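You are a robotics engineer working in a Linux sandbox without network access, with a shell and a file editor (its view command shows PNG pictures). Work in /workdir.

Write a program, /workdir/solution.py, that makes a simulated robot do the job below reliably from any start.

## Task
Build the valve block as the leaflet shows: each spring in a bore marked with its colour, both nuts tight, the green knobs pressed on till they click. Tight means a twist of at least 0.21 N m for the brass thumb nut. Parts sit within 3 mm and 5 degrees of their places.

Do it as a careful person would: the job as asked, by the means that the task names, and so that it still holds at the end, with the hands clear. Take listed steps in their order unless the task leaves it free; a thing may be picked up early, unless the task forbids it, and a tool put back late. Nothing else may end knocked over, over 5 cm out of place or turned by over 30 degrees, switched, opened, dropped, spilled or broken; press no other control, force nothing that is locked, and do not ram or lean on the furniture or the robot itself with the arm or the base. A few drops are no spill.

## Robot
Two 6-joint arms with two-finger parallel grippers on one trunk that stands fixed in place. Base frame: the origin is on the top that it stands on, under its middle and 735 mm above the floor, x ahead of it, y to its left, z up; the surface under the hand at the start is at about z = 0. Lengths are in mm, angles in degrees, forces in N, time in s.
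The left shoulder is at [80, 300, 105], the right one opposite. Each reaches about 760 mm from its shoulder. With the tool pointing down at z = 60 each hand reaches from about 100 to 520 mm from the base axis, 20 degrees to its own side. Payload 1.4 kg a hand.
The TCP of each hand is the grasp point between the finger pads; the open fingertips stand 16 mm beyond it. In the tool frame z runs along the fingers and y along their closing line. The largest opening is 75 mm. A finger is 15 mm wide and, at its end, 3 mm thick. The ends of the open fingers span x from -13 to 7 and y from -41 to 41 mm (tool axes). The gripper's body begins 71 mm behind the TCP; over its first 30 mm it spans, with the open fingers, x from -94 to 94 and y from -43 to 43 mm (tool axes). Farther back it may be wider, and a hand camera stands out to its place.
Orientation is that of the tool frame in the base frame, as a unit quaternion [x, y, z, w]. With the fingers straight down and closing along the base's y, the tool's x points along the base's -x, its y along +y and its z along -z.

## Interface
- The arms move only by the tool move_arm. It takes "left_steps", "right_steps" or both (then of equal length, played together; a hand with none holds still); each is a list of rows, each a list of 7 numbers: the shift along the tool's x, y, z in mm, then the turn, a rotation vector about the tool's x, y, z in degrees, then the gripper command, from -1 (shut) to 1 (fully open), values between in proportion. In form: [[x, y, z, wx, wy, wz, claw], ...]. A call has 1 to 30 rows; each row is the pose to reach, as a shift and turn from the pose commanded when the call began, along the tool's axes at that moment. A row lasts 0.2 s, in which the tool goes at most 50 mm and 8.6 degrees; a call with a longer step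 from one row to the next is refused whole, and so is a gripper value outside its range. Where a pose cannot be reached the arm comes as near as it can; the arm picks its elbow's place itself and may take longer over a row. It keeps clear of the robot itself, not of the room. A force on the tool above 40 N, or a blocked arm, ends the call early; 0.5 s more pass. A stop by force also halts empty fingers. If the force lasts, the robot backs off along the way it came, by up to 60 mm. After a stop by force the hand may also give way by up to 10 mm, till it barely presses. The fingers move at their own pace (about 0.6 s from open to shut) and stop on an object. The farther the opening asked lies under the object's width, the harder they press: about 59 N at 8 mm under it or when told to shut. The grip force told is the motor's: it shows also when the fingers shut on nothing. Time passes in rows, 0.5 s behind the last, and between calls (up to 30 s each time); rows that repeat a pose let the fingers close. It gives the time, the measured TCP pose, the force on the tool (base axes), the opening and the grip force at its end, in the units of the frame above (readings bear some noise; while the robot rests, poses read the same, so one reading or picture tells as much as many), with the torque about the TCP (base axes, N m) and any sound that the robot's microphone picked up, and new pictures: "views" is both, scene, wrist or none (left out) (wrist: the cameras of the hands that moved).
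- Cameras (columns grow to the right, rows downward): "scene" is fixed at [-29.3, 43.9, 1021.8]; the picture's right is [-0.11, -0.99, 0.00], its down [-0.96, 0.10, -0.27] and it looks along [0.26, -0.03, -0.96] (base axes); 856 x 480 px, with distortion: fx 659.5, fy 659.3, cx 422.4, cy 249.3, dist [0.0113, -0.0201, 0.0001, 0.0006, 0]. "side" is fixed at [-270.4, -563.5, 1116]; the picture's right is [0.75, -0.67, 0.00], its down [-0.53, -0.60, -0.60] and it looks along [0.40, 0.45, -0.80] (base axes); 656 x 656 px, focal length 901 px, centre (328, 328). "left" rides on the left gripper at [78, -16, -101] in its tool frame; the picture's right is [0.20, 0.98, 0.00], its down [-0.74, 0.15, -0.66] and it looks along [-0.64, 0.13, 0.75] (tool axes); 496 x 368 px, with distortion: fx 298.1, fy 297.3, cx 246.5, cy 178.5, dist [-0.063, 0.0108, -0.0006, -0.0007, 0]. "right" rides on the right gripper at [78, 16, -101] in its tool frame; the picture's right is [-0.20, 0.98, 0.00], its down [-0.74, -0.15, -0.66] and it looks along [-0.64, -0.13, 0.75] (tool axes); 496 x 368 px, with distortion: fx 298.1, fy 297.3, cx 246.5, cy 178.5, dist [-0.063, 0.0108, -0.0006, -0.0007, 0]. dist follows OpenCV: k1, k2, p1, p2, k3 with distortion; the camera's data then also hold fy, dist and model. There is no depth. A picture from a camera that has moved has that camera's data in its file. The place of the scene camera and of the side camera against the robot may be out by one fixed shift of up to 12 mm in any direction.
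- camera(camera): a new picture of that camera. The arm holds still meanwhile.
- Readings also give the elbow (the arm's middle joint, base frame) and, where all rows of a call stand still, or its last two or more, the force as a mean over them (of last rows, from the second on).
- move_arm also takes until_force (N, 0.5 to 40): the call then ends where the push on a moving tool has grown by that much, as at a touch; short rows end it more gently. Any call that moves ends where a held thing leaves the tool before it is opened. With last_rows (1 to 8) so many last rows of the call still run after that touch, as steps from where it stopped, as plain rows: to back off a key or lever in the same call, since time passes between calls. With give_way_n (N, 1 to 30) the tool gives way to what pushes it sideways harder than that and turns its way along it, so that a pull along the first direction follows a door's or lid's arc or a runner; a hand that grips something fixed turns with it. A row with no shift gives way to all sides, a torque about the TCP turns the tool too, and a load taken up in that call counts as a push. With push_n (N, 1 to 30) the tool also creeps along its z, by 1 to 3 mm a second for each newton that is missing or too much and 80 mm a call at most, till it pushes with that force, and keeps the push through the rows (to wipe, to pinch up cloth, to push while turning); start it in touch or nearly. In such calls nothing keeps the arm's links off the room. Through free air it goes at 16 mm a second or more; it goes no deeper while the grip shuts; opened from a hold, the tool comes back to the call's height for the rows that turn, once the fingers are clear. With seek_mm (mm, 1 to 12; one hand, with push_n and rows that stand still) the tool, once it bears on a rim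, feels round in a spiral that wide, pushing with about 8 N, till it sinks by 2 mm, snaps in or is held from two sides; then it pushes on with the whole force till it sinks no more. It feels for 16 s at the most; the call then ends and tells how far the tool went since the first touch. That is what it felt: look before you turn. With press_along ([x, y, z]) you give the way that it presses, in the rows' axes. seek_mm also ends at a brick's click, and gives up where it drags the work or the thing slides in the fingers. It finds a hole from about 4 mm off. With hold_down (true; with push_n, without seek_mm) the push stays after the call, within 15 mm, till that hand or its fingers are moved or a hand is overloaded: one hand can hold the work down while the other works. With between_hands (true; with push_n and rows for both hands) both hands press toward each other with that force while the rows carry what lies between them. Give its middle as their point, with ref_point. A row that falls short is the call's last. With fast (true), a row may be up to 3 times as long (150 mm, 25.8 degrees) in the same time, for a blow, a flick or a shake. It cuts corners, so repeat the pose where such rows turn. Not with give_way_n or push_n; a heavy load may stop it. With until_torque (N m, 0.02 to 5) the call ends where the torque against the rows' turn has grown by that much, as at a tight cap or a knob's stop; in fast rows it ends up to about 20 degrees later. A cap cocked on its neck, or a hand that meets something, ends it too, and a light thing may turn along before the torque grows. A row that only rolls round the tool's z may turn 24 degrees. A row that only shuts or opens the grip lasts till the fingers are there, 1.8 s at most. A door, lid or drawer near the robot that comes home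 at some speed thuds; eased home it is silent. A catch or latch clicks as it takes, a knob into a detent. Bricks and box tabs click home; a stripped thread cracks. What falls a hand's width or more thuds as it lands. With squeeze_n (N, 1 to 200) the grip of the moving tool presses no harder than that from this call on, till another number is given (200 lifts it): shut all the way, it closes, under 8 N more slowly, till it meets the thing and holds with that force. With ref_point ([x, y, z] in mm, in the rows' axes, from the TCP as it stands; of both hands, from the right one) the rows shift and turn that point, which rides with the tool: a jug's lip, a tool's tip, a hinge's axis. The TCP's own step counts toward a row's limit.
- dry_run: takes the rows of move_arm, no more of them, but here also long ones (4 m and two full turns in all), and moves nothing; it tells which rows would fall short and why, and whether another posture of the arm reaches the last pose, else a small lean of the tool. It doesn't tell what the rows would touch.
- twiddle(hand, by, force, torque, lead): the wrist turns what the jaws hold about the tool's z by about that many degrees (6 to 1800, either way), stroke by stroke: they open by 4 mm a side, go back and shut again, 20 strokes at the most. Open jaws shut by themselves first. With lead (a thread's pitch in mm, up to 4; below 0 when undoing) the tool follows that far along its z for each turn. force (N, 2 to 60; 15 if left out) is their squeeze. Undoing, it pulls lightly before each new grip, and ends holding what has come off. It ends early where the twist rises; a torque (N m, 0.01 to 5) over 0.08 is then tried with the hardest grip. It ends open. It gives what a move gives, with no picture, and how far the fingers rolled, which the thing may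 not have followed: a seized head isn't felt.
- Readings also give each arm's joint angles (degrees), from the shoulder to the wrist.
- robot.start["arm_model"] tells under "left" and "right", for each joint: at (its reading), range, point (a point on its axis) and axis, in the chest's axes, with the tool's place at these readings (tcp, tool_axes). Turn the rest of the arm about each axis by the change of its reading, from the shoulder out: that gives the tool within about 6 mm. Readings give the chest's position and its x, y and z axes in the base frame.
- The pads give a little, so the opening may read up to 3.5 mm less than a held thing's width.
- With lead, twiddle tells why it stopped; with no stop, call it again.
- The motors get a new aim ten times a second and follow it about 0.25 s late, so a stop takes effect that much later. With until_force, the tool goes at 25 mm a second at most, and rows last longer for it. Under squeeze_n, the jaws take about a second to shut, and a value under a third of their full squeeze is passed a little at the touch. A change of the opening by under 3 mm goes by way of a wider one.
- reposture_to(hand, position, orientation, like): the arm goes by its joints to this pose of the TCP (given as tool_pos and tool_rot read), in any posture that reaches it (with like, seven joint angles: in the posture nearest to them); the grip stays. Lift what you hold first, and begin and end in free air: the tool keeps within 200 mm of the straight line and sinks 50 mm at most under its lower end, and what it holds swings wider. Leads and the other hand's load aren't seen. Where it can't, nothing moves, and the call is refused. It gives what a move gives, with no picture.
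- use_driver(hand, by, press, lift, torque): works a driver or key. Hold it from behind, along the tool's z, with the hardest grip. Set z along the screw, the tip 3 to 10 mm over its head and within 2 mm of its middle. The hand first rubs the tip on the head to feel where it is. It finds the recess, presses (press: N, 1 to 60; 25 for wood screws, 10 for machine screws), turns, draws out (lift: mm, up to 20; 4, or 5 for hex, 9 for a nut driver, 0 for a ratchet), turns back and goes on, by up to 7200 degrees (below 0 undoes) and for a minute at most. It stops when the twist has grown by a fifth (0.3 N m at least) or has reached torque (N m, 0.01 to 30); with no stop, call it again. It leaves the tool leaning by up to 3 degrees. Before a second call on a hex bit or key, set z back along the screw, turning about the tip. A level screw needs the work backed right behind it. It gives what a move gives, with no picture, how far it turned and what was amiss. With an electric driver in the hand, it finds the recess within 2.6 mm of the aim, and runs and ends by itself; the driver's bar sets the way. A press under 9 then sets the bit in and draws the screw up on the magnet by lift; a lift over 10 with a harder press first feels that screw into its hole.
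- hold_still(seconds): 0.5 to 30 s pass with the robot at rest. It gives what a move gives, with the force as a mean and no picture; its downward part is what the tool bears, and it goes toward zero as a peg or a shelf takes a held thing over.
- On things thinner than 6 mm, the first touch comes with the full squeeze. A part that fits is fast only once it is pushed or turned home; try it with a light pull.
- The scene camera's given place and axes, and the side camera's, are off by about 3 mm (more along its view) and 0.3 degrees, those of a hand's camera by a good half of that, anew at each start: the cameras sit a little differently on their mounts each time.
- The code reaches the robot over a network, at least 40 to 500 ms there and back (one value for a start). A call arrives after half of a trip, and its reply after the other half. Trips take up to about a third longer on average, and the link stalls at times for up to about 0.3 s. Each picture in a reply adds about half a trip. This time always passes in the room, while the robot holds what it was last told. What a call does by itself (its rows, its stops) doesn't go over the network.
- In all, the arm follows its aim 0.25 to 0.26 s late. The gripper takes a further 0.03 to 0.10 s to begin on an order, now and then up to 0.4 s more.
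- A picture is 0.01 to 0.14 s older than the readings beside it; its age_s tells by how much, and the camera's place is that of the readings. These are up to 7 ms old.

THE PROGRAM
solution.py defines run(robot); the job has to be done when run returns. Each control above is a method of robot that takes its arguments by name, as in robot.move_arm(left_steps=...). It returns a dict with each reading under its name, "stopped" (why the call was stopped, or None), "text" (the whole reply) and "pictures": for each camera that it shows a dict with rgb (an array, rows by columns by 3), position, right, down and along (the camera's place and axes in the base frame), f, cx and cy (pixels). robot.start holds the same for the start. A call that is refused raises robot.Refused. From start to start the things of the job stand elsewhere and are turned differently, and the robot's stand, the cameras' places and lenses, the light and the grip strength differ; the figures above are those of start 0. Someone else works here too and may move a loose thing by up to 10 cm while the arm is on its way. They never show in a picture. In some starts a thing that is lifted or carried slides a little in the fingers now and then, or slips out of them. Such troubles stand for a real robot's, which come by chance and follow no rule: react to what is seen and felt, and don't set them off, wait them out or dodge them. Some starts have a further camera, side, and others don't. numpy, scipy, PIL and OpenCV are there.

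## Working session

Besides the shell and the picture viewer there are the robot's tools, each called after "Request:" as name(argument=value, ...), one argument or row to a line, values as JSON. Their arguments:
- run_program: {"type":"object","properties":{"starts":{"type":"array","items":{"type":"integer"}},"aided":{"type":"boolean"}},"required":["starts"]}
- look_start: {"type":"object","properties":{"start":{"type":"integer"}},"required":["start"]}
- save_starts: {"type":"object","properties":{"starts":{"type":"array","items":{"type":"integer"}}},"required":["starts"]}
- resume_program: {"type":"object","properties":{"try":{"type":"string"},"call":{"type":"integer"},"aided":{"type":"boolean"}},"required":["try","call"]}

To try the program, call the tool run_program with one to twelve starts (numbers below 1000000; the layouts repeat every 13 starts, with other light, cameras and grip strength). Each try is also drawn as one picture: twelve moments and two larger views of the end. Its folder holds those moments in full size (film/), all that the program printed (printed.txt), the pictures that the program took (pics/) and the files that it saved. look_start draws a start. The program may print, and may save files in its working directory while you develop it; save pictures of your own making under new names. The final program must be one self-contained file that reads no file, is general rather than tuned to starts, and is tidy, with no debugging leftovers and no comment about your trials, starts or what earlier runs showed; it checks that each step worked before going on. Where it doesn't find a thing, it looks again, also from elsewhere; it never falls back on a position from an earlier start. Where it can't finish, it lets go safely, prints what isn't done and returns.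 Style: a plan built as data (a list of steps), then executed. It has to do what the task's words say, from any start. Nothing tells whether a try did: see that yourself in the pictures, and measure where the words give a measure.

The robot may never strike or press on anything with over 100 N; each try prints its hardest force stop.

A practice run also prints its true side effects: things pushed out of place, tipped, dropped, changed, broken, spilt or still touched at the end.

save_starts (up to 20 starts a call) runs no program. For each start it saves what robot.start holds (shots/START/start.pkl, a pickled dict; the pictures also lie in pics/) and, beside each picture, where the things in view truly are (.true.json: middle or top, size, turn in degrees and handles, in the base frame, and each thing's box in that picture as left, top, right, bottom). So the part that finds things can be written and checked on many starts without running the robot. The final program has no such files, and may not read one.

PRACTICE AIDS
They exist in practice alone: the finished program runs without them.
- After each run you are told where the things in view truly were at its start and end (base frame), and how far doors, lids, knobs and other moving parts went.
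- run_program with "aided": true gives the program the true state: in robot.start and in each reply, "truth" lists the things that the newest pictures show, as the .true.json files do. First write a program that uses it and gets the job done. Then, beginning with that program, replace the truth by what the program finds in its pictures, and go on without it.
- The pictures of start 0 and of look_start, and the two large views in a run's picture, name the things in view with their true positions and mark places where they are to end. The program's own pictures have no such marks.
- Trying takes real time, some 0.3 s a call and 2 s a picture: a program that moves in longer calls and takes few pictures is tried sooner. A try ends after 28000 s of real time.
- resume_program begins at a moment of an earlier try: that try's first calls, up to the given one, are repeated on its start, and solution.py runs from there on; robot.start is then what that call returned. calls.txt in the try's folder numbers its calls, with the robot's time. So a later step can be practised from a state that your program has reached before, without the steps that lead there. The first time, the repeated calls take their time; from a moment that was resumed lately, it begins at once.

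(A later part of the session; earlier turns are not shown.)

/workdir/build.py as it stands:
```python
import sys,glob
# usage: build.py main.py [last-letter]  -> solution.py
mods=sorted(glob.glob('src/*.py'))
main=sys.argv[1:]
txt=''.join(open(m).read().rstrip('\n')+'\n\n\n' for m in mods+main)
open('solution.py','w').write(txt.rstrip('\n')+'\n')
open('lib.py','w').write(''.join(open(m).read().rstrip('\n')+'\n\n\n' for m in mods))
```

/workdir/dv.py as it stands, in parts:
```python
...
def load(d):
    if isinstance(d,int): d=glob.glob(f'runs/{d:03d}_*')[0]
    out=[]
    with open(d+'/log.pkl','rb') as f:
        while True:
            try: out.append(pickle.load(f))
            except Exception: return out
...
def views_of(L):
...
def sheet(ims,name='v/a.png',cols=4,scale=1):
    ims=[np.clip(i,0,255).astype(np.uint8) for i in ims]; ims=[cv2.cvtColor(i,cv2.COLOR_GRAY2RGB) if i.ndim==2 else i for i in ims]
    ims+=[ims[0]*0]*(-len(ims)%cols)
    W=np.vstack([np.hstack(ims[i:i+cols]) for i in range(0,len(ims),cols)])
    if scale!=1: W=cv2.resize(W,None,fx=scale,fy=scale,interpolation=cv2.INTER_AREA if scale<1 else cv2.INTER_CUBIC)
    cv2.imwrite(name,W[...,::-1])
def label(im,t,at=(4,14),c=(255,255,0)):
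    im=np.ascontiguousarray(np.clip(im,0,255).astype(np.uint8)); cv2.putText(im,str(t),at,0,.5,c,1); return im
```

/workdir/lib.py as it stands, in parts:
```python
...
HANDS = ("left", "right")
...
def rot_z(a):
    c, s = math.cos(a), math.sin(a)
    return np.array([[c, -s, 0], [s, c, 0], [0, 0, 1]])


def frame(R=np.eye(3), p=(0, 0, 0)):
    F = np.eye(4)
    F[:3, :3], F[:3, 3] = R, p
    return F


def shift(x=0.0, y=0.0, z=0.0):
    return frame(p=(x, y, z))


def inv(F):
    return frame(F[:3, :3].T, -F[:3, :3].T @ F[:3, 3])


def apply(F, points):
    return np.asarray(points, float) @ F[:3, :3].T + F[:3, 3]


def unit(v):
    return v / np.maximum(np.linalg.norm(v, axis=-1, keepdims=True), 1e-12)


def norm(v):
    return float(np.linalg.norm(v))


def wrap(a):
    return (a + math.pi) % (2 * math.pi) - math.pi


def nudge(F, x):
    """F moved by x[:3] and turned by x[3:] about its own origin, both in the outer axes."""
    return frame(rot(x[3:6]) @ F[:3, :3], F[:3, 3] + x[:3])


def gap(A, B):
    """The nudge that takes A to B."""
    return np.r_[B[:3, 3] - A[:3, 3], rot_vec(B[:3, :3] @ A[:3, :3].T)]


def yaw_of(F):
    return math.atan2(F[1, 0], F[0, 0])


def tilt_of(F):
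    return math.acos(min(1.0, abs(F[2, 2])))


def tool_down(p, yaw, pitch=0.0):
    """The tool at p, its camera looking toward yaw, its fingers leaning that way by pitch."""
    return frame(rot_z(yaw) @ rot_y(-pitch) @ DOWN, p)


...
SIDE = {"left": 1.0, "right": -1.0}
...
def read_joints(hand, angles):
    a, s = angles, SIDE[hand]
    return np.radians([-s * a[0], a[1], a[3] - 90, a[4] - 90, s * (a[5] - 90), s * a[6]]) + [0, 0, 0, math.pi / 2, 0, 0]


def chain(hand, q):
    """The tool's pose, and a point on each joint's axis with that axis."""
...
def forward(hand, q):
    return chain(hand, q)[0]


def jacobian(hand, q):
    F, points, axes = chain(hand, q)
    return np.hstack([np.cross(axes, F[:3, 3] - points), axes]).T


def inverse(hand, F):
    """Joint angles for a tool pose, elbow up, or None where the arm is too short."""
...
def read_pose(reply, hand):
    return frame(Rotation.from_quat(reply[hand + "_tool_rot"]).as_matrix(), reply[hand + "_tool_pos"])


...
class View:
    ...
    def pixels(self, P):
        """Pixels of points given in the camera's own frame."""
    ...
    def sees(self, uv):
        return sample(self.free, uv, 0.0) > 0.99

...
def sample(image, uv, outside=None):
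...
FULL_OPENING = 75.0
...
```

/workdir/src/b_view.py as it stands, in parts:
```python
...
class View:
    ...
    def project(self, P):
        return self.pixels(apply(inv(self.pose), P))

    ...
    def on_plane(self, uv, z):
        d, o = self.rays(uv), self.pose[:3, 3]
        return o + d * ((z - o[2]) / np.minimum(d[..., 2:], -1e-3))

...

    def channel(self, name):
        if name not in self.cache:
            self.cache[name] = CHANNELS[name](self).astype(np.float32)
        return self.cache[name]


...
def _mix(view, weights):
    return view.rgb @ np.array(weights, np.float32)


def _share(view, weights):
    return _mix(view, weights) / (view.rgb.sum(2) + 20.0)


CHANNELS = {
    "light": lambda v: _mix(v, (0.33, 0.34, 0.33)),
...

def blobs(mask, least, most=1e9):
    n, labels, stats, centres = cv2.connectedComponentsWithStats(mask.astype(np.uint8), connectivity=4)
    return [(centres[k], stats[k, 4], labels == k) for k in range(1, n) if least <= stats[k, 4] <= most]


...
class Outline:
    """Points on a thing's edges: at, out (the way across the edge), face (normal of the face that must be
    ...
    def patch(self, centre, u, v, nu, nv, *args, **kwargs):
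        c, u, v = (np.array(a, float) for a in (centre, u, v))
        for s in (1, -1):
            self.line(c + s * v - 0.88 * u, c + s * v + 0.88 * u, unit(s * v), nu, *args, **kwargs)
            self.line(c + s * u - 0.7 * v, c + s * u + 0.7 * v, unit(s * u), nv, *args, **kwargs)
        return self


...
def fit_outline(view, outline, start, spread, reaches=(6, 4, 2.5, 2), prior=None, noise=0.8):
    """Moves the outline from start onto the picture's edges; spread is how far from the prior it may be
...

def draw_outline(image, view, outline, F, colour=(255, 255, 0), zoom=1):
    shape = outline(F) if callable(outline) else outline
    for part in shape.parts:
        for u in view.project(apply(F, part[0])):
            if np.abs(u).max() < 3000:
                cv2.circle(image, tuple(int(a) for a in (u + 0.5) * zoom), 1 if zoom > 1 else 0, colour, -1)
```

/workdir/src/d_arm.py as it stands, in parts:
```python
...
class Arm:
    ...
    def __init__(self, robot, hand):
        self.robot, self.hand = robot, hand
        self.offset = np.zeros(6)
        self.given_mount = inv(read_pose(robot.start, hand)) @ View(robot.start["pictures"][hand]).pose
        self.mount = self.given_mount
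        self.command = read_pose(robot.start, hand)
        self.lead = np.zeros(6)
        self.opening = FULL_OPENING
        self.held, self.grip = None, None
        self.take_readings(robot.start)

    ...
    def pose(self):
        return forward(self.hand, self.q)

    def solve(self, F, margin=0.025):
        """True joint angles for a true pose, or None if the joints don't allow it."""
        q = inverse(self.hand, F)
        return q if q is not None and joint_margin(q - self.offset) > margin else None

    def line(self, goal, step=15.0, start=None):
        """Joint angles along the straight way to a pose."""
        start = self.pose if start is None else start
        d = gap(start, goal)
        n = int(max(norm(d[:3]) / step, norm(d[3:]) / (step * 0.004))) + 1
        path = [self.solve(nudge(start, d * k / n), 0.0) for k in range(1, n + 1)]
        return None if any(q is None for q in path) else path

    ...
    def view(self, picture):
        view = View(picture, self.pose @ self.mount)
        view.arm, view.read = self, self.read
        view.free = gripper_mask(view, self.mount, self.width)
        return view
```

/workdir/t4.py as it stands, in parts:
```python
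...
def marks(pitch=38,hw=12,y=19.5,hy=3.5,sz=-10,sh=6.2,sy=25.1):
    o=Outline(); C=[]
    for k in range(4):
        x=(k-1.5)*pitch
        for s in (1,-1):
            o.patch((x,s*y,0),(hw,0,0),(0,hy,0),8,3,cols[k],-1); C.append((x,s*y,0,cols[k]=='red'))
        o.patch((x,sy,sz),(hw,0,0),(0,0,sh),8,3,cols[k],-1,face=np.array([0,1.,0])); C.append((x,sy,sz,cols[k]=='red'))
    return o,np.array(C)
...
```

```bash
cd /workdir && python3 - <<'E'
import re
s=open('src/b_view.py').read()
s=s.replace('''    def channel(self, name):''','''    def balance(self, gain):
        """Evens out exposure and colour cast by the bench's wood, or by gain if little of it shows; gives the gain."""
        seen = self.rgb[::3, ::3][self.free[::3, ::3] > 0] + 1
        red, blue = seen[:, 0] / seen[:, 1], seen[:, 2] / seen[:, 1]
        wood = (red > 1.1) & (red < 1.38) & (blue > 0.56) & (blue < 0.8) & (seen[:, 1] > 60)
        if wood.mean() > 0.2:
            gain = (WOOD / np.median(seen[wood], 0)).astype(np.float32)
        self.rgb = self.rgb * gain
        return gain

    def channel(self, name):''')
a=s.index('CHANNELS = {'); b=s.index('def blobs')
s=s[:a]+'''WOOD = np.array([161.0, 140.0, 105.0])
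CHANNELS = {
    "light": lambda v: _mix(v, (0.33, 0.34, 0.33)),
    "red": lambda v: _mix(v, (1, -0.6, -0.4)),
    "green": lambda v: _mix(v, (-1, 1, 0)),
    "blue": lambda v: _mix(v, (-0.8, -0.2, 1)),
    "redness": lambda v: _share(v, (1, -1.5, 0.5)),
    "greenness": lambda v: _share(v, (-1, 1, 0)),
    "blueness": lambda v: _share(v, (-1, 0, 1)),
    "warmth": lambda v: 300 * _share(v, (1, 0, -1)),
}


'''+s[b:]
s=s.replace('''def draw_outline(''','''def fit_points(view, points, uv, start, spread, weight=1.0):
    """The pose near start at which a thing's points fall on the pixels uv."""
    F, stiff = start, np.diag(np.asarray(spread, float) ** -2.0)
    for _ in range(3):
        arm = points @ F[:3, :3].T
        here = view.project(arm + F[:3, 3])
        J = np.stack([view.project(arm + F[:3, 3] + 0.01 * e) - here for e in np.eye(3)], 2) / 0.01
        J = np.concatenate([J, np.cross(arm[:, None], J)], 2).reshape(-1, 6)
        F = nudge(F, np.linalg.solve(weight * J.T @ J + stiff, weight * J.T @ (uv - here).ravel() - stiff @ gap(start, F)))
    return F


def draw_outline(''')
i=s.index('def draw_outline'); dbg=s[i:]; s=s[:i].rstrip()+'\n'
open('src/b_view.py','w').write(s)
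open('dv.py','a').write(dbg)
s=open('src/d_arm.py').read()
s=s.replace("        self.opening = FULL_OPENING\n","        self.opening = FULL_OPENING\n        self.gain = np.ones(3, np.float32)\n")
s=s.replace("        return view\n","        self.gain = view.balance(self.gain)\n        return view\n")
open('src/d_arm.py','w').write(s)
E
cat > src/e_block.py <<'E'
# ---------------------------------------------------------------- the valve body
# Its frame lies in the middle of its top face, x along the row of bores, y toward the face with the side marks.

BODY_HEIGHT = 49.5
HALF_LENGTH, HALF_WIDTH = 116.0, 25.0
BORES = (np.arange(4) - 1.5) * 38.0
STUDS = (-100.0, 100.0)
TOP_MARKS = np.array([(x, y, 0.0) for x in BORES for y in (-19.5, 19.5)])
FRONT = np.array([0.0, 1.0, 0.0])


def plate_edges(outline, z, channel, sign, weight=1.0):
    for s in (1, -1):
        outline.line((-112, s * HALF_WIDTH, z), (112, s * HALF_WIDTH, z), (0, s, 0), 28, channel, sign, weight=weight)
        outline.line((s * HALF_LENGTH, -22, z), (s * HALF_LENGTH, 22, z), (s, 0, 0), 10, channel, sign, weight=weight)
    return outline


def body_outline(colours, covered=False):
    outline = Outline()
    for x, colour in zip(BORES, colours):
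        outline.patch((x, 25.1, -10), (12, 0, 0), (0, 0, 6.2), 8, 4, colour, -1, face=FRONT)
        for y in () if covered else (-19.5, 19.5):
            outline.patch((x, y, 0), (12, 0, 0), (0, 3.5, 0), 8, 3, colour, -1)
    return outline


def coloured_spots(view):
    spots = [(centre, "red") for centre, _, _ in blobs(view.channel("redness") * view.free > 0.22, 14, 4000)]
    return spots + [(centre, "blue") for centre, _, _ in blobs(view.channel("blueness") * view.free > 0.14, 14, 4000)]


def search_body(view):
    """Looks for the two rows of colour marks anywhere in a picture; gives the body's fit and its bores' colours."""
    spots = coloured_spots(view)
    if len(spots) < 8:
        return None
    uv, names = np.array([s[0] for s in spots]), np.array([s[1] for s in spots])
    flat = view.on_plane(uv, BODY_HEIGHT)[:, :2] @ (1, 1j)
    model, found = TOP_MARKS[:, :2] @ (1, 1j), {}
    for i, j in zip(*np.nonzero((np.abs(np.abs(flat[:, None] - flat) - 39) < 12) & (names[:, None] == names))):
        expected = flat[i] + (model - model[2]) * (flat[j] - flat[i]) / 39j
        for _ in range(3):
            apart = np.abs(expected[:, None] - flat)
            pick, close = apart.argmin(1), apart.min(1) < 13
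            if close.sum() < 5:
                break
            basis = np.c_[TOP_MARKS[:, :2], np.ones(8)]
            expected = basis @ np.linalg.lstsq(basis[close], flat[pick[close]], rcond=None)[0]
        if close.all() and len(set(pick)) == 8 and (names[pick[::2]] == names[pick[1::2]]).all():
            found[tuple(pick)] = None
    best = None
    for pick in map(list, found):
        middle, along = flat[pick].mean(), flat[pick[6:]].sum() - flat[pick[:2]].sum()
        start = frame(rot_z(np.angle(along)), (middle.real, middle.imag, BODY_HEIGHT))
        start = fit_points(view, TOP_MARKS, uv[pick], start, (60, 60, 60, 0.2, 0.2, 0.3))
        colours = [str(name) for name in names[pick[::2]]]
        fit = fit_outline(view, body_outline(colours), start, (30, 30, 30, 0.15, 0.15, 0.2), (3, 2.5, 2))
        if fit.count > 120 and tilt_of(fit.pose) < 0.4 and (best is None or fit.count > best[0].count):
            best = fit, colours
    return best
E
python3 build.py && cat > t11.py <<'E'
from dv import *
def survey(s): return views_of(load('runs/007_start0' if s==0 else f'runs/008_start{s}'))
if __name__=='__main__':
  for s in range(13):
    arms,V=survey(s); t=time.time(); out=[]
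    for i,v in enumerate(V):
        b=search_body(v)
        if b: f,c=b; out.append(f"{i}:{f.pose[:3,3].round().astype(int)}y{np.degrees(yaw_of(f.pose)):.0f} {f.count} {''.join(x[0] for x in c)}")
    print(s,round(time.time()-t,1),' | '.join(out))
E
python3 t11.py
```

```text
0 0.5 3:[213  52  41]y-90 264 rbbr | 8:[211  43  56]y91 272 rbbr | 10:[212  57  42]y91 175 rbbr | 18:[207  53  50]y-88 163 rbbr | 21:[206  55  50]y92 267 rbbr
1 0.3 5:[ 257 -110   56]y88 231 rbbr | 22:[264 -98  51]y-89 176 rbbr | 23:[ 258 -106   43]y91 176 rbbr
2 0.4 3:[232  -4  55]y-93 232 rbbr | 8:[264  27  18]y87 272 rbbr | 9:[239   6  27]y86 207 rbbr | 21:[261  -4  43]y89 271 rbbr
3 0.3 5:[ 261 -105   57]y88 239 rbbr | 16:[258 -97  54]y-90 254 rbbr | 22:[ 258 -101   48]y-91 166 rbbr | 23:[261 -97  52]y90 176 rbbr
4 0.4 8:[260  -4  52]y91 272 rbbr | 16:[251   5  59]y-89 212 rbbr | 21:[259 -10  35]y91 272 rbbr
5 0.3 14:[ 229 -221   18]y94 176 rbbr | 15:[ 251 -223   29]y-86 251 rbbr | 24:[ 237 -218   28]y93 176 rbbr
6 0.3 5:[ 258 -110   54]y88 176 rbbr | 22:[ 265 -102   50]y-91 173 rbbr | 23:[ 263 -108   44]y89 172 rbbr
7 0.4 5:[262 -51  53]y91 251 rbbr | 8:[266 -47  53]y91 260 rbbr | 16:[266 -56  51]y-89 256 rbbr | 21:[259 -31  74]y91 267 rbbr | 22:[266 -44  67]y-89 163 rbbr | 23:[262 -62  52]y91 176 rbbr
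8 0.4 4:[257  -5  58]y89 159 rbbr | 8:[255  -4  51]y89 272 rbbr | 16:[266  -2  56]y-90 209 rbbr | 21:[260   4  60]y89 272 rbbr
9 0.4 8:[260   3  48]y92 272 rbbr | 21:[260 -11  50]y87 272 rbbr
10 0.3 1:[262 312  50]y91 176 rbbr | 11:[260 312  54]y91 170 rbbr | 12:[252 316  49]y91 252 rbbr
11 0.4 3:[263  87  61]y-90 266 rbbr | 9:[256  89  55]y90 169 rbbr | 10:[270  90  61]y90 176 rbbr | 18:[255 109  64]y93 229 rbbr
12 0.4 0:[265 367  51]y84 263 rbbr | 1:[262 379  50]y84 176 rbbr | 12:[279 366  44]y84 272 rbbr
```

```bash
cd /workdir && python3 - <<'E'
s=open('src/e_block.py').read()
a=s.index('def body_outline'); b=s.index('def coloured_spots')
s=s[:a]+'''def body_outline(colours, covered=False):
    outline = Outline()
    for x, colour in zip(BORES, colours):
        for s in (1, -1):
            outline.patch((x, s * 25.1, -10), (12, 0, 0), (0, 0, 6.2), 8, 4, colour, -1, face=s * ACROSS)
            if not covered:
                outline.patch((x, s * 19.5, 0), (12, 0, 0), (0, 3.5, 0), 8, 3, colour, -1)
    return outline


'''+s[b:]
s=s.replace("FRONT = np","ACROSS = np").replace("x along the row of bores, y toward the face with the side marks.","x along the row of bores, z up.")
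open('src/e_block.py','w').write(s)
E
cat > src/f_calibrate.py <<'E'
# ---------------------------------------------------------------- calibrating the arms on the body

JOINT_PLAY = np.radians([0.1, 0.06, 0.06, 0.08, 0.08, 0.25])
ARM_DOUBT = np.r_[np.radians([5, 1.5, 1.5, 5, 2, 5]), 1.5, 1.5, 1.5, np.radians([0.25, 0.25, 0.25])]


def arm_effects(arm, read, point):
    """How a thing at point seems to move with each joint's offset and with each error of the camera's mount."""
    F, points, axes = chain(arm.hand, read + arm.offset)
    R, eye = F[:3, :3].T, apply(F, arm.mount[:3, 3])
    return np.vstack([np.hstack([np.cross(axes, point - points), axes]), np.hstack([R, 0 * R]),
                      np.hstack([np.cross(R, point - eye), R])]).T


def replace_view(view):
    view.pose = forward(view.arm.hand, view.read + view.arm.offset) @ view.arm.mount


def calibrate(arms, sightings, body):
    """Sets the joint offsets and camera mounts so that all sightings (view, pose in the camera's frame, what the
    edges tell) agree on one level body. Gives the body's pose."""
    body = frame(rot_z(yaw_of(body)), (*body[:2, 3], BODY_HEIGHT))
    for turn in range(10):
        H, g = np.diag(np.r_[1e-6, 1e-6, 1e-2, np.tile(ARM_DOUBT ** -2.0, 2)]), np.zeros(27)
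        for k, arm in enumerate(arms.values()):
            g[3 + 12 * k:15 + 12 * k] = -np.r_[arm.offset, gap(arm.given_mount, arm.mount)] / ARM_DOUBT ** 2
        for view, seen, info in sightings:
            replace_view(view)
            k, seen = list(arms).index(view.arm.hand), view.pose @ seen
            R = np.kron(np.eye(2), view.pose[:3, :3])
            effects = arm_effects(view.arm, view.read, seen[:3, 3])
            doubt = R @ np.linalg.inv(info + np.diag([1e-3] * 3 + [10] * 3)) @ R.T + np.diag([0.05] * 3 + [1e-6] * 3)
            W = np.linalg.inv(doubt + effects[:, :6] * JOINT_PLAY ** 2 @ effects[:, :6].T)
            J = np.zeros((6, 27))
            J[[0, 1, 5], [0, 1, 2]], J[:, 3 + 12 * k:15 + 12 * k] = -1, effects
            miss = gap(seen, body)
            if turn > 3:
                W = W / (1 + miss @ W @ miss / 20)
            H, g = H + J.T @ W @ J, g + J.T @ W @ miss
        x = np.linalg.solve(H, g)
        body = nudge(body, np.r_[x[:2], 0, 0, 0, x[2]])
        for arm, change in zip(arms.values(), x[3:].reshape(2, 12)):
            arm.offset, arm.mount = arm.offset + change[:6], nudge(arm.mount, change[6:])
    return body


def sighting(view, fit):
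    R = np.kron(np.eye(2), view.pose[:3, :3])
    return view, inv(view.pose) @ fit.pose, R.T @ fit.info @ R
E
python3 build.py && cat > t12.py <<'E'
from t11 import *
import json
def truth(s): return json.load(open(glob.glob(f'shots/{s}/pics/*scene*.true.json')[0]))['things']
def calibrated(s,verbose=False):
    arms,V=survey(s); S=[];B=None
    for i,v in enumerate(V):
        b=search_body(v)
        if b:
            f,c=b
            if f.pose[1,0]<0: f.pose=f.pose@frame(rot_z(np.pi)); c=c[::-1]
            S.append(sighting(v,f)); B=f.pose
    B=calibrate(arms,S,B)
    for it in range(2):
        S=[]
        for v in V:
            replace_view(v); f=fit_outline(v,body_outline(c),B,(8,8,8,.03,.03,.03))
            if f.count>50 and f.share>.6: S.append(sighting(v,f))
        B=calibrate(arms,S,B)
    for v in V: replace_view(v)
    if verbose:
        e=np.array([gap(B,v.pose@m) for v,m,i in S])*[1,1,1,57,57,57]
        print(s,len(S),B[:2,3],round(np.degrees(yaw_of(B)),1),'res',e.std(0),*[np.degrees(a.offset).round(1) for a in arms.values()])
    return arms,V,B,c
if __name__=='__main__':
  for s in range(13):
    arms,V,B,c=calibrated(s,True)
    for t in truth(s):
        if 'knob' in t['name']:
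            o=[]
            for v in V:
                for ce,a,m in blobs(v.channel('greenness')*v.free>.08,100):
                    d=v.on_plane(ce,7.5)[:2]-t['centre'][:2]
                    if norm(d)<25: o.append(v.arm.hand[0]+str(d.round().astype(int)))
            print('    ',t['centre'],*o)
E
python3 t12.py
```

```text
0 15 [205.75  52.94] 91.4 res [0.58 0.74 1.37 0.26 0.46 0.24] [ 2.2  0.6 -0.1  2.3 -1.1 -1.3] [ 1.4  0.4 -0.9 -0.1 -1.1 -2.2]
     [224.0, 231.0, 8.0] r[-10  -1]
     [-17.0, -150.0, 8.0] l[-2 -6] l[  0 -10] r[ 0 -2] r[ 0 -2] r[-1 -2] r[-1 -3] r[ 1 -4] r[ 0 -3] r[-1 -2] r[0 0]
1 10 [255.95 -99.14] 89.3 res [0.92 0.55 1.   0.29 0.46 0.21] [-0.1 -0.4  0.3  0.8  0.9  1. ] [-1.2  0.7 -0.1  1.3  1.3 -0.8]
     [73.0, -172.0, 8.0] l[-4  1] l[-5  4] r[-8  4] r[-8  4] r[-7  3] r[-8  2] r[-7  2] r[-7  3] r[-7  5]
     [475.0, -447.0, 8.0] r[-15  -3] r[-11  -1] r[-9  0] r[-3 -1] r[-11  -1] r[-15  -3]
2 13 [277.2  -14.02] 86.9 res [1.98 1.06 2.04 0.49 0.72 0.29] [-1.4 -0.7  0.8 -7.9 -1.   2.5] [-3.9  0.  -0.4  0.3  0.5  1.6]
     [329.0, -44.0, 8.0] l[ 14 -19] l[ 15 -19] l[ 19 -12] l[ 15 -19] r[ 12 -16] r[ 13 -16] r[ 14 -17] r[ 15 -17] r[ 15 -17] r[ 15 -17] r[ 14 -16]
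     [496.0, -324.0, 8.0] r[ -3 -24] r[ -1 -25]
3 10 [ 262.36 -100.88] 90.3 res [0.91 0.41 1.34 0.24 0.74 0.14] [ 0.8  0.3  0.6 -0.4 -0.9  2. ] [ 0.3  0.7 -0.7 -0.3 -0.6  0.9]
     [347.0, -436.0, 8.0] r[ 1 -1] r[3 0] r[ 4 -1] r[ 3 -1] r[ 1 -1]
     [438.0, -17.0, 8.0] l[-1  0] l[ 0 -2] l[-5  6] r[1 1] r[0 2] r[ 1 -1]
4 14 [267.73   7.93] 91.8 res [0.71 0.77 0.97 0.34 0.65 0.18] [ 2.   0.5 -0.5  1.4  0.8 -1.5] [ 1.2  0.2 -0.  -3.6 -0.1 -0.6]
     [133.0, 47.0, 8.0] l[4 4] l[4 5] l[6 3] l[7 4] l[6 3] l[5 3] r[9 1] r[5 5] r[5 6] r[6 6] r[7 6] r[7 4] r[5 6]
     [370.0, -109.0, 8.0] l[ 8 18] l[10 10] l[ 9 10] r[10  9] r[10 12] r[10 12] r[10 12] r[11 11]
5 8 [ 251.05 -195.08] 89.8 res [0.83 0.8  1.33 0.23 0.4  0.24] [0. 0. 0. 0. 0. 0.] [-1.4  0.7  0.1  2.4  2.4 -3.2]
     [406.0, -473.0, 8.0] r[-16   2] r[-12   7] r[-10   7] r[-13   7] r[-13   6] r[-15   4]
     [204.0, -224.0, 8.0] l[ 3 -4] r[-11   4] r[-11   7] r[-11   7] r[-11  11] r[-9  7] r[-7  2]
6 12 [252.87 -99.72] 89.8 res [1.05 0.76 1.02 0.26 0.39 0.25] [ 0.5 -0.2  0.3  1.2 -0.4  2.1] [-1.   0.9 -0.3  2.1  1.7  2.2]
     [388.0, -163.0, 8.0] l[-10   0] r[-12  -4] r[-10  -2] r[-9  0] r[-9  1] r[-9 -1] r[-9 -1] r[-10  -3]
     [432.0, -440.0, 8.0] r[-15  -2] r[-11   0] r[-9  1] r[-10   1] r[-11   0] r[-14  -1]
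7 16 [247.95 -52.01] 89.0 res [1.05 0.84 1.12 0.3  0.53 0.22] [-0.8  0.1 -0.   1.2 -0.3 -1.7] [-1.4  0.4  1.4  2.5 -0.1 -0.7]
     [441.0, -146.0, 8.0] r[-15 -10] r[-15  -9] r[-14  -7] r[-14 -11] r[-12 -12]
     [129.0, -178.0, 8.0] l[-15   2] l[-15  -1] r[-13  -4] r[-14  -2] r[-15   0] r[-14   0] r[-16   0] r[-14   1] r[-12  -1]
8 14 [257.74  -3.16] 88.9 res [1.19 0.93 0.82 0.31 0.64 0.18] [-1.3  0.2 -0.  -0.6  1.9  0.2] [-0.7  0.6  0.2  1.2 -0.5  0.8]
     [416.0, -77.0, 11.0] l[-7 -7] l[-7 -8] l[-5 -8] r[-7 -8] r[-8 -6] r[-8 -5] r[-12 -10] r[-7 -7]
     [376.0, -400.0, 8.0] r[-12  -8] r[-9 -6] r[-8 -5] r[-10  -5] r[-10  -7] r[-13  -8]
9 14 [255.98  -2.06] 89.7 res [1.63 1.16 0.79 0.35 0.6  0.22] [-0.5  0.7 -0.9  1.1  0.5 -2.1] [-0.7  0.3  0.6  0.4  0.4  4.1]
     [128.0, -250.0, 8.0] l[-10  -4] r[-5 -5] r[-5 -4] r[-5 -4] r[-6 -2] r[-6 -3] r[-5 -4]
     [384.0, -55.0, 8.0] l[-6 -4] l[-6 -4] r[-4 -6] r[-4 -3] r[-5 -2] r[-5 -5] r[-3 -5]
10 5 [252.02 300.59] 89.7 res [0.67 0.71 0.72 0.14 0.3  0.24] [ 0.1  0.6  0.6  1.6  0.1 -1.5] [0. 0. 0. 0. 0. 0.]
     [319.0, 379.0, 8.0] l[-9  0] l[-8 -2] l[-9 -1] l[-8  0] l[-7  0]
     [293.0, 156.0, 8.0] l[-9 -1] l[-10  -1] l[-10  -1] l[-9  0] l[-9  0] l[-7 -2] r[ 3 10] r[0 4] r[9 7]
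11 9 [262.7  104.69] 90.1 res [0.97 0.88 0.58 0.17 0.56 0.13] [-0.   0.8 -1.   0.6  2.7 -1.1] [ 0.4  0.3  1.3 -1.7 -1.6 -2.9]
     [365.0, -240.0, 8.0] l[-1  5] r[ -2 -12] r[ 3 -5] r[4 2] r[ 3 -3] r[-3 -9]
     [400.0, -104.0, 8.0] l[1 4] l[-2  3] r[ 1 -9] r[ 3 -1] r[3 3] r[1 4] r[3 1] r[ -6 -18]
12 5 [280.93 396.46] 89.1 res [0.26 0.71 1.48 0.24 0.39 0.11] [ 0.3  1.2 -0.8 -3.6  0.6  5.9] [0. 0. 0. 0. 0. 0.]
     [182.0, 298.0, 8.0] l[19 -4] l[17 -3] l[17 -3] l[17 -5] l[18 -3]
     [103.0, 136.0, 8.0] l[17 -4] l[14 -2] l[13 -3] l[13 -2] l[14  0] l[14 -3] l[14 -5] l[13 -5] r[-15 -10] r[ -9 -16] r[ -3 -22] r[ -6 -24]
```

```bash
cd /workdir && cat >> dv.py <<'E'
def ortho(V,x0,x1,y0,y1,z=0,res=1.0,how='median'):
    xs=np.arange(x1,x0,-res); ys=np.arange(y1,y0,-res); P=np.stack(list(np.meshgrid(xs,ys,indexing='ij'))+[np.full((len(xs),len(ys)),z)],-1)
    best=np.full(P.shape[:2],-1.); out=np.zeros(P.shape[:2]+(3,),np.float32)
    for v in V:
        uv=v.project(P); ok=v.sees(uv); sc=unit(v.pose[:3,3]-P)[...,2]*ok-(~ok)*5
        m=sc>best; out[m]=sample(v.rgb,uv[m]); best[m]=sc[m]
    return out
E
cat > t13.py <<'E'
from t12 import *
ims=[]
for s in (2,12,3,10,7,4):
    arms,V,B,c=calibrated(s)
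    o=ortho([v for v in V if v.arm.hand=='left'],-60,180,160,440,z=3,res=.7)
    cv2.drawMarker(o,(int(140/.7),int(120/.7)),(0,255,0),0,300); ims.append(label(o,f'{s} {np.degrees(arms["left"].offset).round(1)}'))
sheet(ims,cols=3)
E
python3 t13.py
```

```text
(no output)
```

View /workdir/v/a.png

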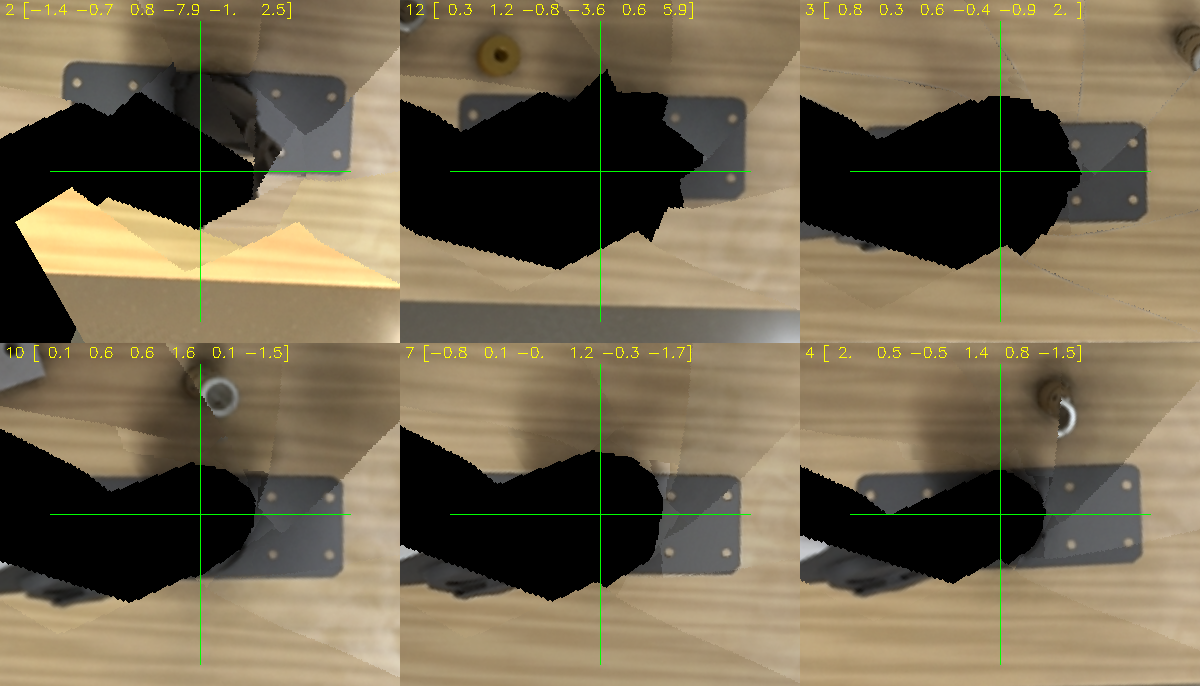

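```bash
cd /workdir && cat > t14.py <<'E'
from t12 import *
def gather(s):
    arms,V,B,c=calibrated(s); S=[]
    for v in V:
        f=fit_outline(v,body_outline(c),B,(8,8,8,.03,.03,.03))
        if f.count>50 and f.share>.6: S.append(sighting(v,f))
    marks=[];obs=[]
    for v in V:
        for ce,a,m in blobs(v.channel('greenness')*v.free>.08,100):
            p=v.on_plane(ce,7.5); d=norm(p-v.pose[:3,3]); ex=np.pi*(11*298/d)**2
            ys,xs=np.nonzero(cv2.dilate(m.astype(np.uint8),np.ones((5,5))))
            if not(.9<a/ex<1.9) or v.free[ys,xs].min()<1 or xs.min()==0 or ys.min()==0 or xs.max()==495 or abs(p[1])>520: continue
            k=[i for i,q in enumerate(marks) if norm(q-p)<32]
            if not k: marks.append(p); k=[len(marks)-1]
            obs.append((v,k[0],ce))
    T=[np.array(t['centre']) for t in truth(s) if 'knob' in t['name']]
    tr={k:t for k,m in enumerate(marks) for t in T if norm(t-m)<35}
    return arms,B,S,marks,obs,tr
def campose(model,h,read,x,mount):
    d,c=x[:6],x[12:15]
    if model=='A': F=shift(*-c)@forward(h,read+d)
    elif model=='B':
        q=inverse(h,shift(*-c)@forward(h,read)); F=forward(h,read+wrap(q-read)+d)
    return F@nudge(mount,x[6:12])
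def fit(data,model):
    arms,B,S,marks,obs,tr=data
    sig=np.r_[ARM_DOUBT,30,30,10]
    Ws=[]
    for v,m,info in S:
        R=np.kron(np.eye(2),v.pose[:3,:3]); E=arm_effects(v.arm,v.read,(v.pose@m)[:3,3])[:,:6]
        Ws.append(np.linalg.inv(np.linalg.cholesky(R@np.linalg.inv(info+np.diag([1e-3]*3+[10]*3))@R.T+np.diag([.05]*3+[1e-6]*3)+E*JOINT_PLAY**2@E.T)))
    def parts(x):
        X={'left':x[3:18],'right':x[18:33]}; Bk=nudge(B,np.r_[x[:2],0,0,0,x[2]]); M=np.array(marks)+np.c_[x[33:].reshape(-1,2),np.zeros(len(marks))]
        C={id(v):campose(model,v.arm.hand,v.read,X[v.arm.hand],v.arm.given_mount) for v in set([s[0] for s in S]+[o[0] for o in obs])}
        a=np.concatenate([W@gap(C[id(v)]@m,Bk) for (v,m,i),W in zip(S,Ws)])
        b=np.concatenate([(v.pixels(apply(inv(C[id(v)]),M[k]))-ce)/.8 for v,k,ce in obs])
        t=np.concatenate([(M[k]-p)[:2]/.4 for k,p in tr.items()])
        return a,b,t,x[3:18]/sig,x[18:33]/sig
    x0=np.r_[0,0,0,arms['left'].offset,np.zeros(9),arms['right'].offset,np.zeros(9+2*len(marks))]
    r=least_squares(lambda x:np.concatenate(parts(x)),x0,x_scale=np.r_[1,1,.01,sig,sig,np.ones(2*len(marks))],loss='soft_l1',f_scale=2)
    a,b,t,_,_=parts(r.x); x=r.x
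    return r.cost,a.std(),b.std(),x,nudge(B,np.r_[x[:2],0,0,0,x[2]])
if __name__=='__main__':
  out={}
  for s in range(13):
    d=gather(s)
    for m in 'AB':
        cost,a,b,x,B=fit(d,m); out[s,m]=x
        print(s,m,f'{cost:.0f} {a:.2f} {b:.2f}',B[:2,3].round(),round(np.degrees(yaw_of(B)),1),*[f'{np.degrees(y[:6]).round(1)}{y[12:].round()}' for y in (x[3:18],x[18:33])])
  pickle.dump(out,open('D.pkl','wb'))
E
time python3 t14.py
```

```text
0 A 38 0.71 0.84 [212.  52.] 90.1 [ 0.8  1.  -1.3  3.4 -1.  -1.2][-12.  -3.   5.] [ 0.2  0.6 -1.9  0.5 -1.1 -2.4][ 3. -1.  4.]
0 B 43 0.74 0.91 [211.  52.] 90.3 [ 0.6  1.  -1.7  3.7 -0.8 -0.8][-12.  -3.   7.] [ 0.3  0.6 -2.   0.6 -1.1 -2.4][ 2. -1.  4.]
1 A 16 0.55 0.52 [ 262. -100.] 89.9 [ 0.1  0.1 -0.5  1.   0.8  1.5][-3. -1.  2.] [-0.9  0.6 -1.   2.1  1.6 -0.7][-8.  3.  5.]
1 B 17 0.56 0.51 [ 262. -100.] 89.8 [ 0.1  0.1 -0.5  1.   0.8  1.5][-3. -1.  2.] [-0.8  0.6 -1.1  2.3  1.6 -0.8][-9.  4.  7.]
2 A 84 0.98 1.63 [260.  -0.] 89.9 [ 2.  -0.1 -0.1 -7.2 -1.5  1.8][35. -7.  3.] [-0.7  0.1 -1.5  1.1  0.6  1.4][ 1. -0.  6.]
2 B 85 1.27 1.29 [261.   0.] 89.6 [ 1.4 -0.  -0.  -6.8 -0.9  1.6][26. -7. -2.] [-0.9  0.1 -1.5  1.   0.6  1.4][ 2. -2.  5.]
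3 A 24 0.74 0.63 [ 262. -100.] 90.0 [ 0.5  0.7 -0.2  0.3 -1.3  2. ][-3. -4.  3.] [-0.3  0.9 -1.1  0.1 -0.5  1.1][ 2. -2.  1.]
3 B 24 0.75 0.63 [ 262. -100.] 90.0 [ 0.4  0.7 -0.3  0.3 -1.3  2. ][-3. -4.  3.] [-0.2  0.9 -1.1  0.1 -0.5  1.1][ 2. -2.  1.]
4 A 36 0.62 0.86 [261.  -0.] 90.2 [ 0.5  0.5 -2.3  2.9  0.6 -1.5][-1.  2.  9.] [-0.3  0.2 -1.  -2.8 -0.1 -0.7][15.  3.  6.]
4 B 36 0.63 0.81 [261.   0.] 90.2 [ 0.6  0.5 -2.3  2.9  0.6 -1.5][-1.  2.  9.] [-0.3  0.5 -1.  -2.6 -0.2 -0.4][13.  3.  3.]
5 A 31 0.80 0.97 [ 261. -202.] 90.2 [-0. -0.  0.  0. -0.  0.][-0.  0.  0.] [-1.2  0.7 -0.9  3.5  2.7 -3.1][-12.   8.   5.]
5 B 32 0.87 0.86 [ 261. -202.] 90.1 [-0. -0. -0.  0.  0.  0.][ 0. -0. -0.] [-1.5  0.4 -0.9  3.5  3.  -3.1][-12.  10.   7.]
6 A 19 0.59 0.64 [ 262. -100.] 89.9 [ 0.4 -0.1 -0.2  1.4 -0.4  2.2][-8. -1.  2.] [-1.   0.7 -1.2  3.   1.9  2.1][-9.  1.  5.]
6 B 21 0.64 0.68 [ 262. -100.] 89.8 [ 0.3 -0.1 -0.2  1.4 -0.4  2.3][-9. -1.  2.] [-1.   0.6 -1.1  2.8  1.8  2. ][-10.   2.   5.]
7 A 41 0.71 0.76 [258. -47.] 91.0 [ 1.6  0.5 -1.7  2.8 -0.4 -2.1][1. 2. 8.] [ 0.7  0.6  0.   3.6 -0.1 -1. ][-19.   1.   7.]
7 B 42 0.73 0.71 [259. -47.] 90.9 [ 1.6  0.5 -1.6  2.6 -0.4 -2.1][1. 2. 7.] [ 0.6  0.9 -0.7  4.   0.  -0.9][-22.   2.   8.]
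8 A 38 0.73 0.77 [264.   1.] 89.6 [-0.2  0.3 -1.   0.4  1.7 -0.1][-3. -0.  5.] [-0.4  0.6 -0.7  2.2 -0.3  1.1][-11.  -3.   5.]
8 B 41 0.77 0.77 [264.   1.] 89.7 [-0.2  0.3 -1.   0.4  1.7 -0.1][-2.  0.  5.] [-0.4  0.7 -0.9  2.2 -0.3  1.1][-11.  -3.   5.]
9 A 22 0.62 0.45 [261.   0.] 90.1 [ 0.4  0.6 -1.4  1.9  0.4 -2.5][-3.  2.  3.] [-0.9  0.1 -0.3  1.6  0.6  4.6][-7. -4.  6.]
9 B 24 0.64 0.47 [260.   0.] 90.1 [ 0.4  0.6 -1.4  1.9  0.4 -2.5][-3.  2.  3.] [-0.9  0.1 -0.2  1.4  0.6  4.6][-7. -4.  5.]
10 A 16 0.60 0.71 [260. 301.] 89.8 [-0.   0.3 -0.3  2.3  0.3 -1.4][-9.  0.  3.] [ 0.1  0.1  0.1  1.2 -0.  -0.6][-6. -2.  0.]
10 B 16 0.62 0.69 [260. 301.] 89.8 [ 0.2  0.4 -0.5  2.5  0.1 -1.6][-9. -0.  3.] [ 0.1  0.1  0.1  1.2 -0.  -0.6][-6. -2.  0.]
11 A 32 0.72 0.87 [262. 101.] 90.0 [-0.1  0.8 -1.   0.5  2.7 -1.1][-0.  4.  0.] [ 0.1  0.6 -0.7  0.6 -1.4 -2.9][-2. -1.  6.]
11 B 32 0.72 0.87 [262. 100.] 90.1 [ 0.   0.9 -1.3  0.8  2.7 -1.2][1. 4. 1.] [ 0.2  0.6 -0.7  0.6 -1.4 -2.9][-2. -0.  6.]
12 A 24 0.96 0.69 [262. 401.] 90.0 [ 0.9  0.8 -0.1 -4.3  0.7  6. ][17. -1. -4.] [-0.1  0.  -0.8 -1.7  0.7  1.3][-0.  1.  1.]
12 B 27 1.08 0.72 [263. 401.] 89.8 [ 1.2  0.9 -0.3 -3.7  0.4  5.5][16. -2. -3.] [-2.1 -0.1 -0.8 -1.9  0.   0.6][19. -1.  0.]
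real	1m12.325s
user	1m38.853s
sys	0m0.599s
```

```bash
cd /workdir && cat > t15.py <<'E'
from dv import *
D=pickle.load(open('D.pkl','rb'))
for m in 'AB':
  X=[];C=[]
  for s in range(13):
    for k,h in enumerate(HANDS):
        if (s,h) in((5,'left'),(10,'right'),(12,'right')): continue
        x=D[s,m][3+15*k:18+15*k]; X.append(np.r_[np.degrees(x[:5]),1,SIDE[h]]); C.append(x[12:])
  X=np.array(X);C=np.array(C); A=np.linalg.lstsq(X,C,rcond=None)[0]; print(A.T,(X@A-C).std(0))
  print(X.mean(0),X.std(0)); print(np.corrcoef(X[:,:5].T))
q=inverse('left',tool_down((397,300,124),0)); print(jacobian('left',q)[:3]*.01745)
L=load('runs/008_start2')
for n,kw,r in L[::6]:
    if 'left_tool_pos' in r: print(gap(read_pose(r,'left'),forward('left',read_joints('left',r['left_joint angles'])))*[1,1,1,57,57,57], np.array(r['left_elbow'])-chain('left',read_joints('left',r['left_joint angles']))[1][2])
for s in (2,3,12):
    r=pickle.load(open(f'shots/{s}/start.pkl','rb')); print(r['left_tool_pos'],r['left_tool_rot'],r['left_joint angles'],r['arm_model']['left'])
E
python3 t15.py | cut -c1-900
```

```text
[[ 3.01 -3.23 -5.47 -4.29  0.94 -1.52 -0.76]
 [ 1.57  0.7  -0.89  0.27  2.22 -2.26 -1.09]
 [ 1.52 -3.87 -1.64  0.65  0.05  3.8  -1.3 ]] [1.76 1.9  1.5 ]
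[ 0.1   0.48 -0.89  0.91  0.29  1.    0.04] [0.79 0.31 0.62 2.53 1.19 0.   1.  ]
[[ 1.   -0.06  0.1  -0.4  -0.6 ]
 [-0.06  1.   -0.24  0.3   0.11]
 [ 0.1  -0.24  1.   -0.34 -0.11]
 [-0.4   0.3  -0.34  1.    0.28]
 [-0.6   0.11 -0.11  0.28  1.  ]]
[[ 0.91 -2.85 -6.05 -4.29  0.55 -2.7   0.34]
 [ 1.47  0.64 -0.9   0.3   2.33 -2.32 -1.18]
 [ 1.17 -2.27 -1.27  0.98  0.04  2.94 -1.11]] [2.08 2.01 1.34]
[ 0.08  0.51 -0.97  1.    0.31  1.    0.04] [0.76 0.31 0.59 2.44 1.18 0.   1.  ]
[[ 1.    0.16  0.01 -0.36 -0.57]
 [ 0.16  1.   -0.35  0.21 -0.04]
 [ 0.01 -0.35  1.   -0.43 -0.1 ]
 [-0.36  0.21 -0.43  1.    0.28]
 [-0.57 -0.04 -0.1   0.28  1.  ]]
[[ 0.    0.33 -3.86 -4.19 -0.   -0.  ]
 [ 5.88  0.    0.   -0.    2.9  -0.77]
 [ 0.   -5.53 -3.62  0.77  0.    0.  ]]
[-0.13 -0.1   0.23  0.06  0.05 -0.  ] [ 1.21  3.83 -0.84]
[-0.05 -0.04  0.39  0.1  -0.09 -0.09] [ 1.12 -0.4  -3.81]
[ 0.16 -0.19 -0.04  0.02  0.01  0.03] [ 2.73  3.74 -1.11]
[-0.04 -0.12 -0.17 -0.01  0.02  0.08] [ 0.63  0.72 -0.39]
[ 0.2  -0.01 -0.32 -0.08 -0.08 -0.03] [ 0.47  1.34 -1.75]
[-0.19  0.25 -0.32 -0.09 -0.07  0.04] [ 1.47 -1.55 -1.95]
[398.4, 295.6, 127.9] [0.0, 1.0, -0.004, 0.003] [0.5, 24.6, 0.0, 73.8, 81.3, 89.6, 0.5] {'at': [0.47, 24.63, 0.0, 73.82, 81.28, 89.57, 0.52], 'range': [[-148.0, 173.0], [-88.0, 118.0], [0.0, 0.0], [2.0, 175.0], [-88.0, 88.0], [2.0, 178.0], [-118.0, 118.0]], 'point': [[60.0, 300.0, -40.9], [80.0, 299.8, 0.0], [80.0, 299.8, 0.0], [190.0, 298.9, 240.0], [441.2, 296.8, 263.4], [481.0, 296.5, 189.5], [441.7, 296.6, 154.1]], 'axis': [[0.0, 0.0, -1.0], [0.0083, 1.0, 0.0], [0.0, 0.0, 0.0], [0.0083, 1.0, 0.0], [0.0083, 1.0, 0.0], [1.0, -0.0083, 0.0047], [-0.0046, 0.0076, 1.0]], 'slides': [False, False, False, False, False, False, False], 'tcp': [398.3, 295.6, 22.9], 'tool_axes': [[-1.0, -0.0008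, -0.0046], [-0.0008, 1.0, -0.0076], [0.0046, -0.0076, -1.0]]}
[396.6, 295.6, 121.0] [0.0, 1.0, -0.004, -0.004] [0.5, 24.8, 0.0, 75.3, 80.4, 89.6, 0.5] {'at': [0.46, 24.82, 0.0, 75.28, 80.39, 89.58, 0.51], 'range': [[-148.0, 173.0], [-88.0, 118.0], [0.0, 0.0], [2.0, 175.0], [-88.0, 88.0], [2.0, 178.0], [-118.0, 118.0]], 'point': [[60.0, 300.0, -40.9], [80.0, 299.8, 0.0], [80.0, 299.8, 0.0], [190.8, 298.9, 239.7], [442.5, 296.9, 255.8], [481.4, 296.6, 181.4], [441.6, 296.6, 146.5]], 'axis': [[0.0, 0.0, -1.0], [0.0081, 1.0, 0.0], [0.0, 0.0, 0.0], [0.0081, 1.0, 0.0], [0.0081, 1.0, 0.0], [0.9999, -0.0081, -0.0085], [0.0085, 0.0072, 0.9999]], 'slides': [False, False, False, False, False, False, False], 'tcp': [396.5, 295.7, 15.9], 'tool_axes': [[-1.0, -0.0008, 0.0085], [-0.0009, 1.0, -0.0072], [-0.0085, -0.0072, -0.9999]]}
[398.5, 295.5, 131.6] [0.0, 1.0, -0.004, 0.002] [0.5, 24.8, 0.0, 72.8, 82.2, 89.6, 0.5] {'at': [0.52, 24.78, 0.0, 72.76, 82.22, 89.6, 0.49], 'range': [[-148.0, 173.0], [-88.0, 118.0], [0.0, 0.0], [2.0, 175.0], [-88.0, 88.0], [2.0, 178.0], [-118.0, 118.0]], 'point': [[60.0, 300.0, -40.9], [80.0, 299.8, 0.0], [80.0, 299.8, 0.0], [190.6, 298.8, 239.7], [441.4, 296.5, 267.1], [481.2, 296.1, 193.2], [441.8, 296.3, 157.8]], 'axis': [[0.0, 0.0, -1.0], [0.0092, 1.0, 0.0], [0.0, 0.0, 0.0], [0.0092, 1.0, 0.0], [0.0092, 1.0, 0.0], [1.0, -0.0092, 0.0041], [-0.004, 0.0069, 1.0]], 'slides': [False, False, False, False, False, False, False], 'tcp': [398.4, 295.4, 26.6], 'tool_axes': [[-1.0, 0.0006, -0.004], [0.0006, 1.0, -0.0069], [0.004, -0.0069, -1.0]]}
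```

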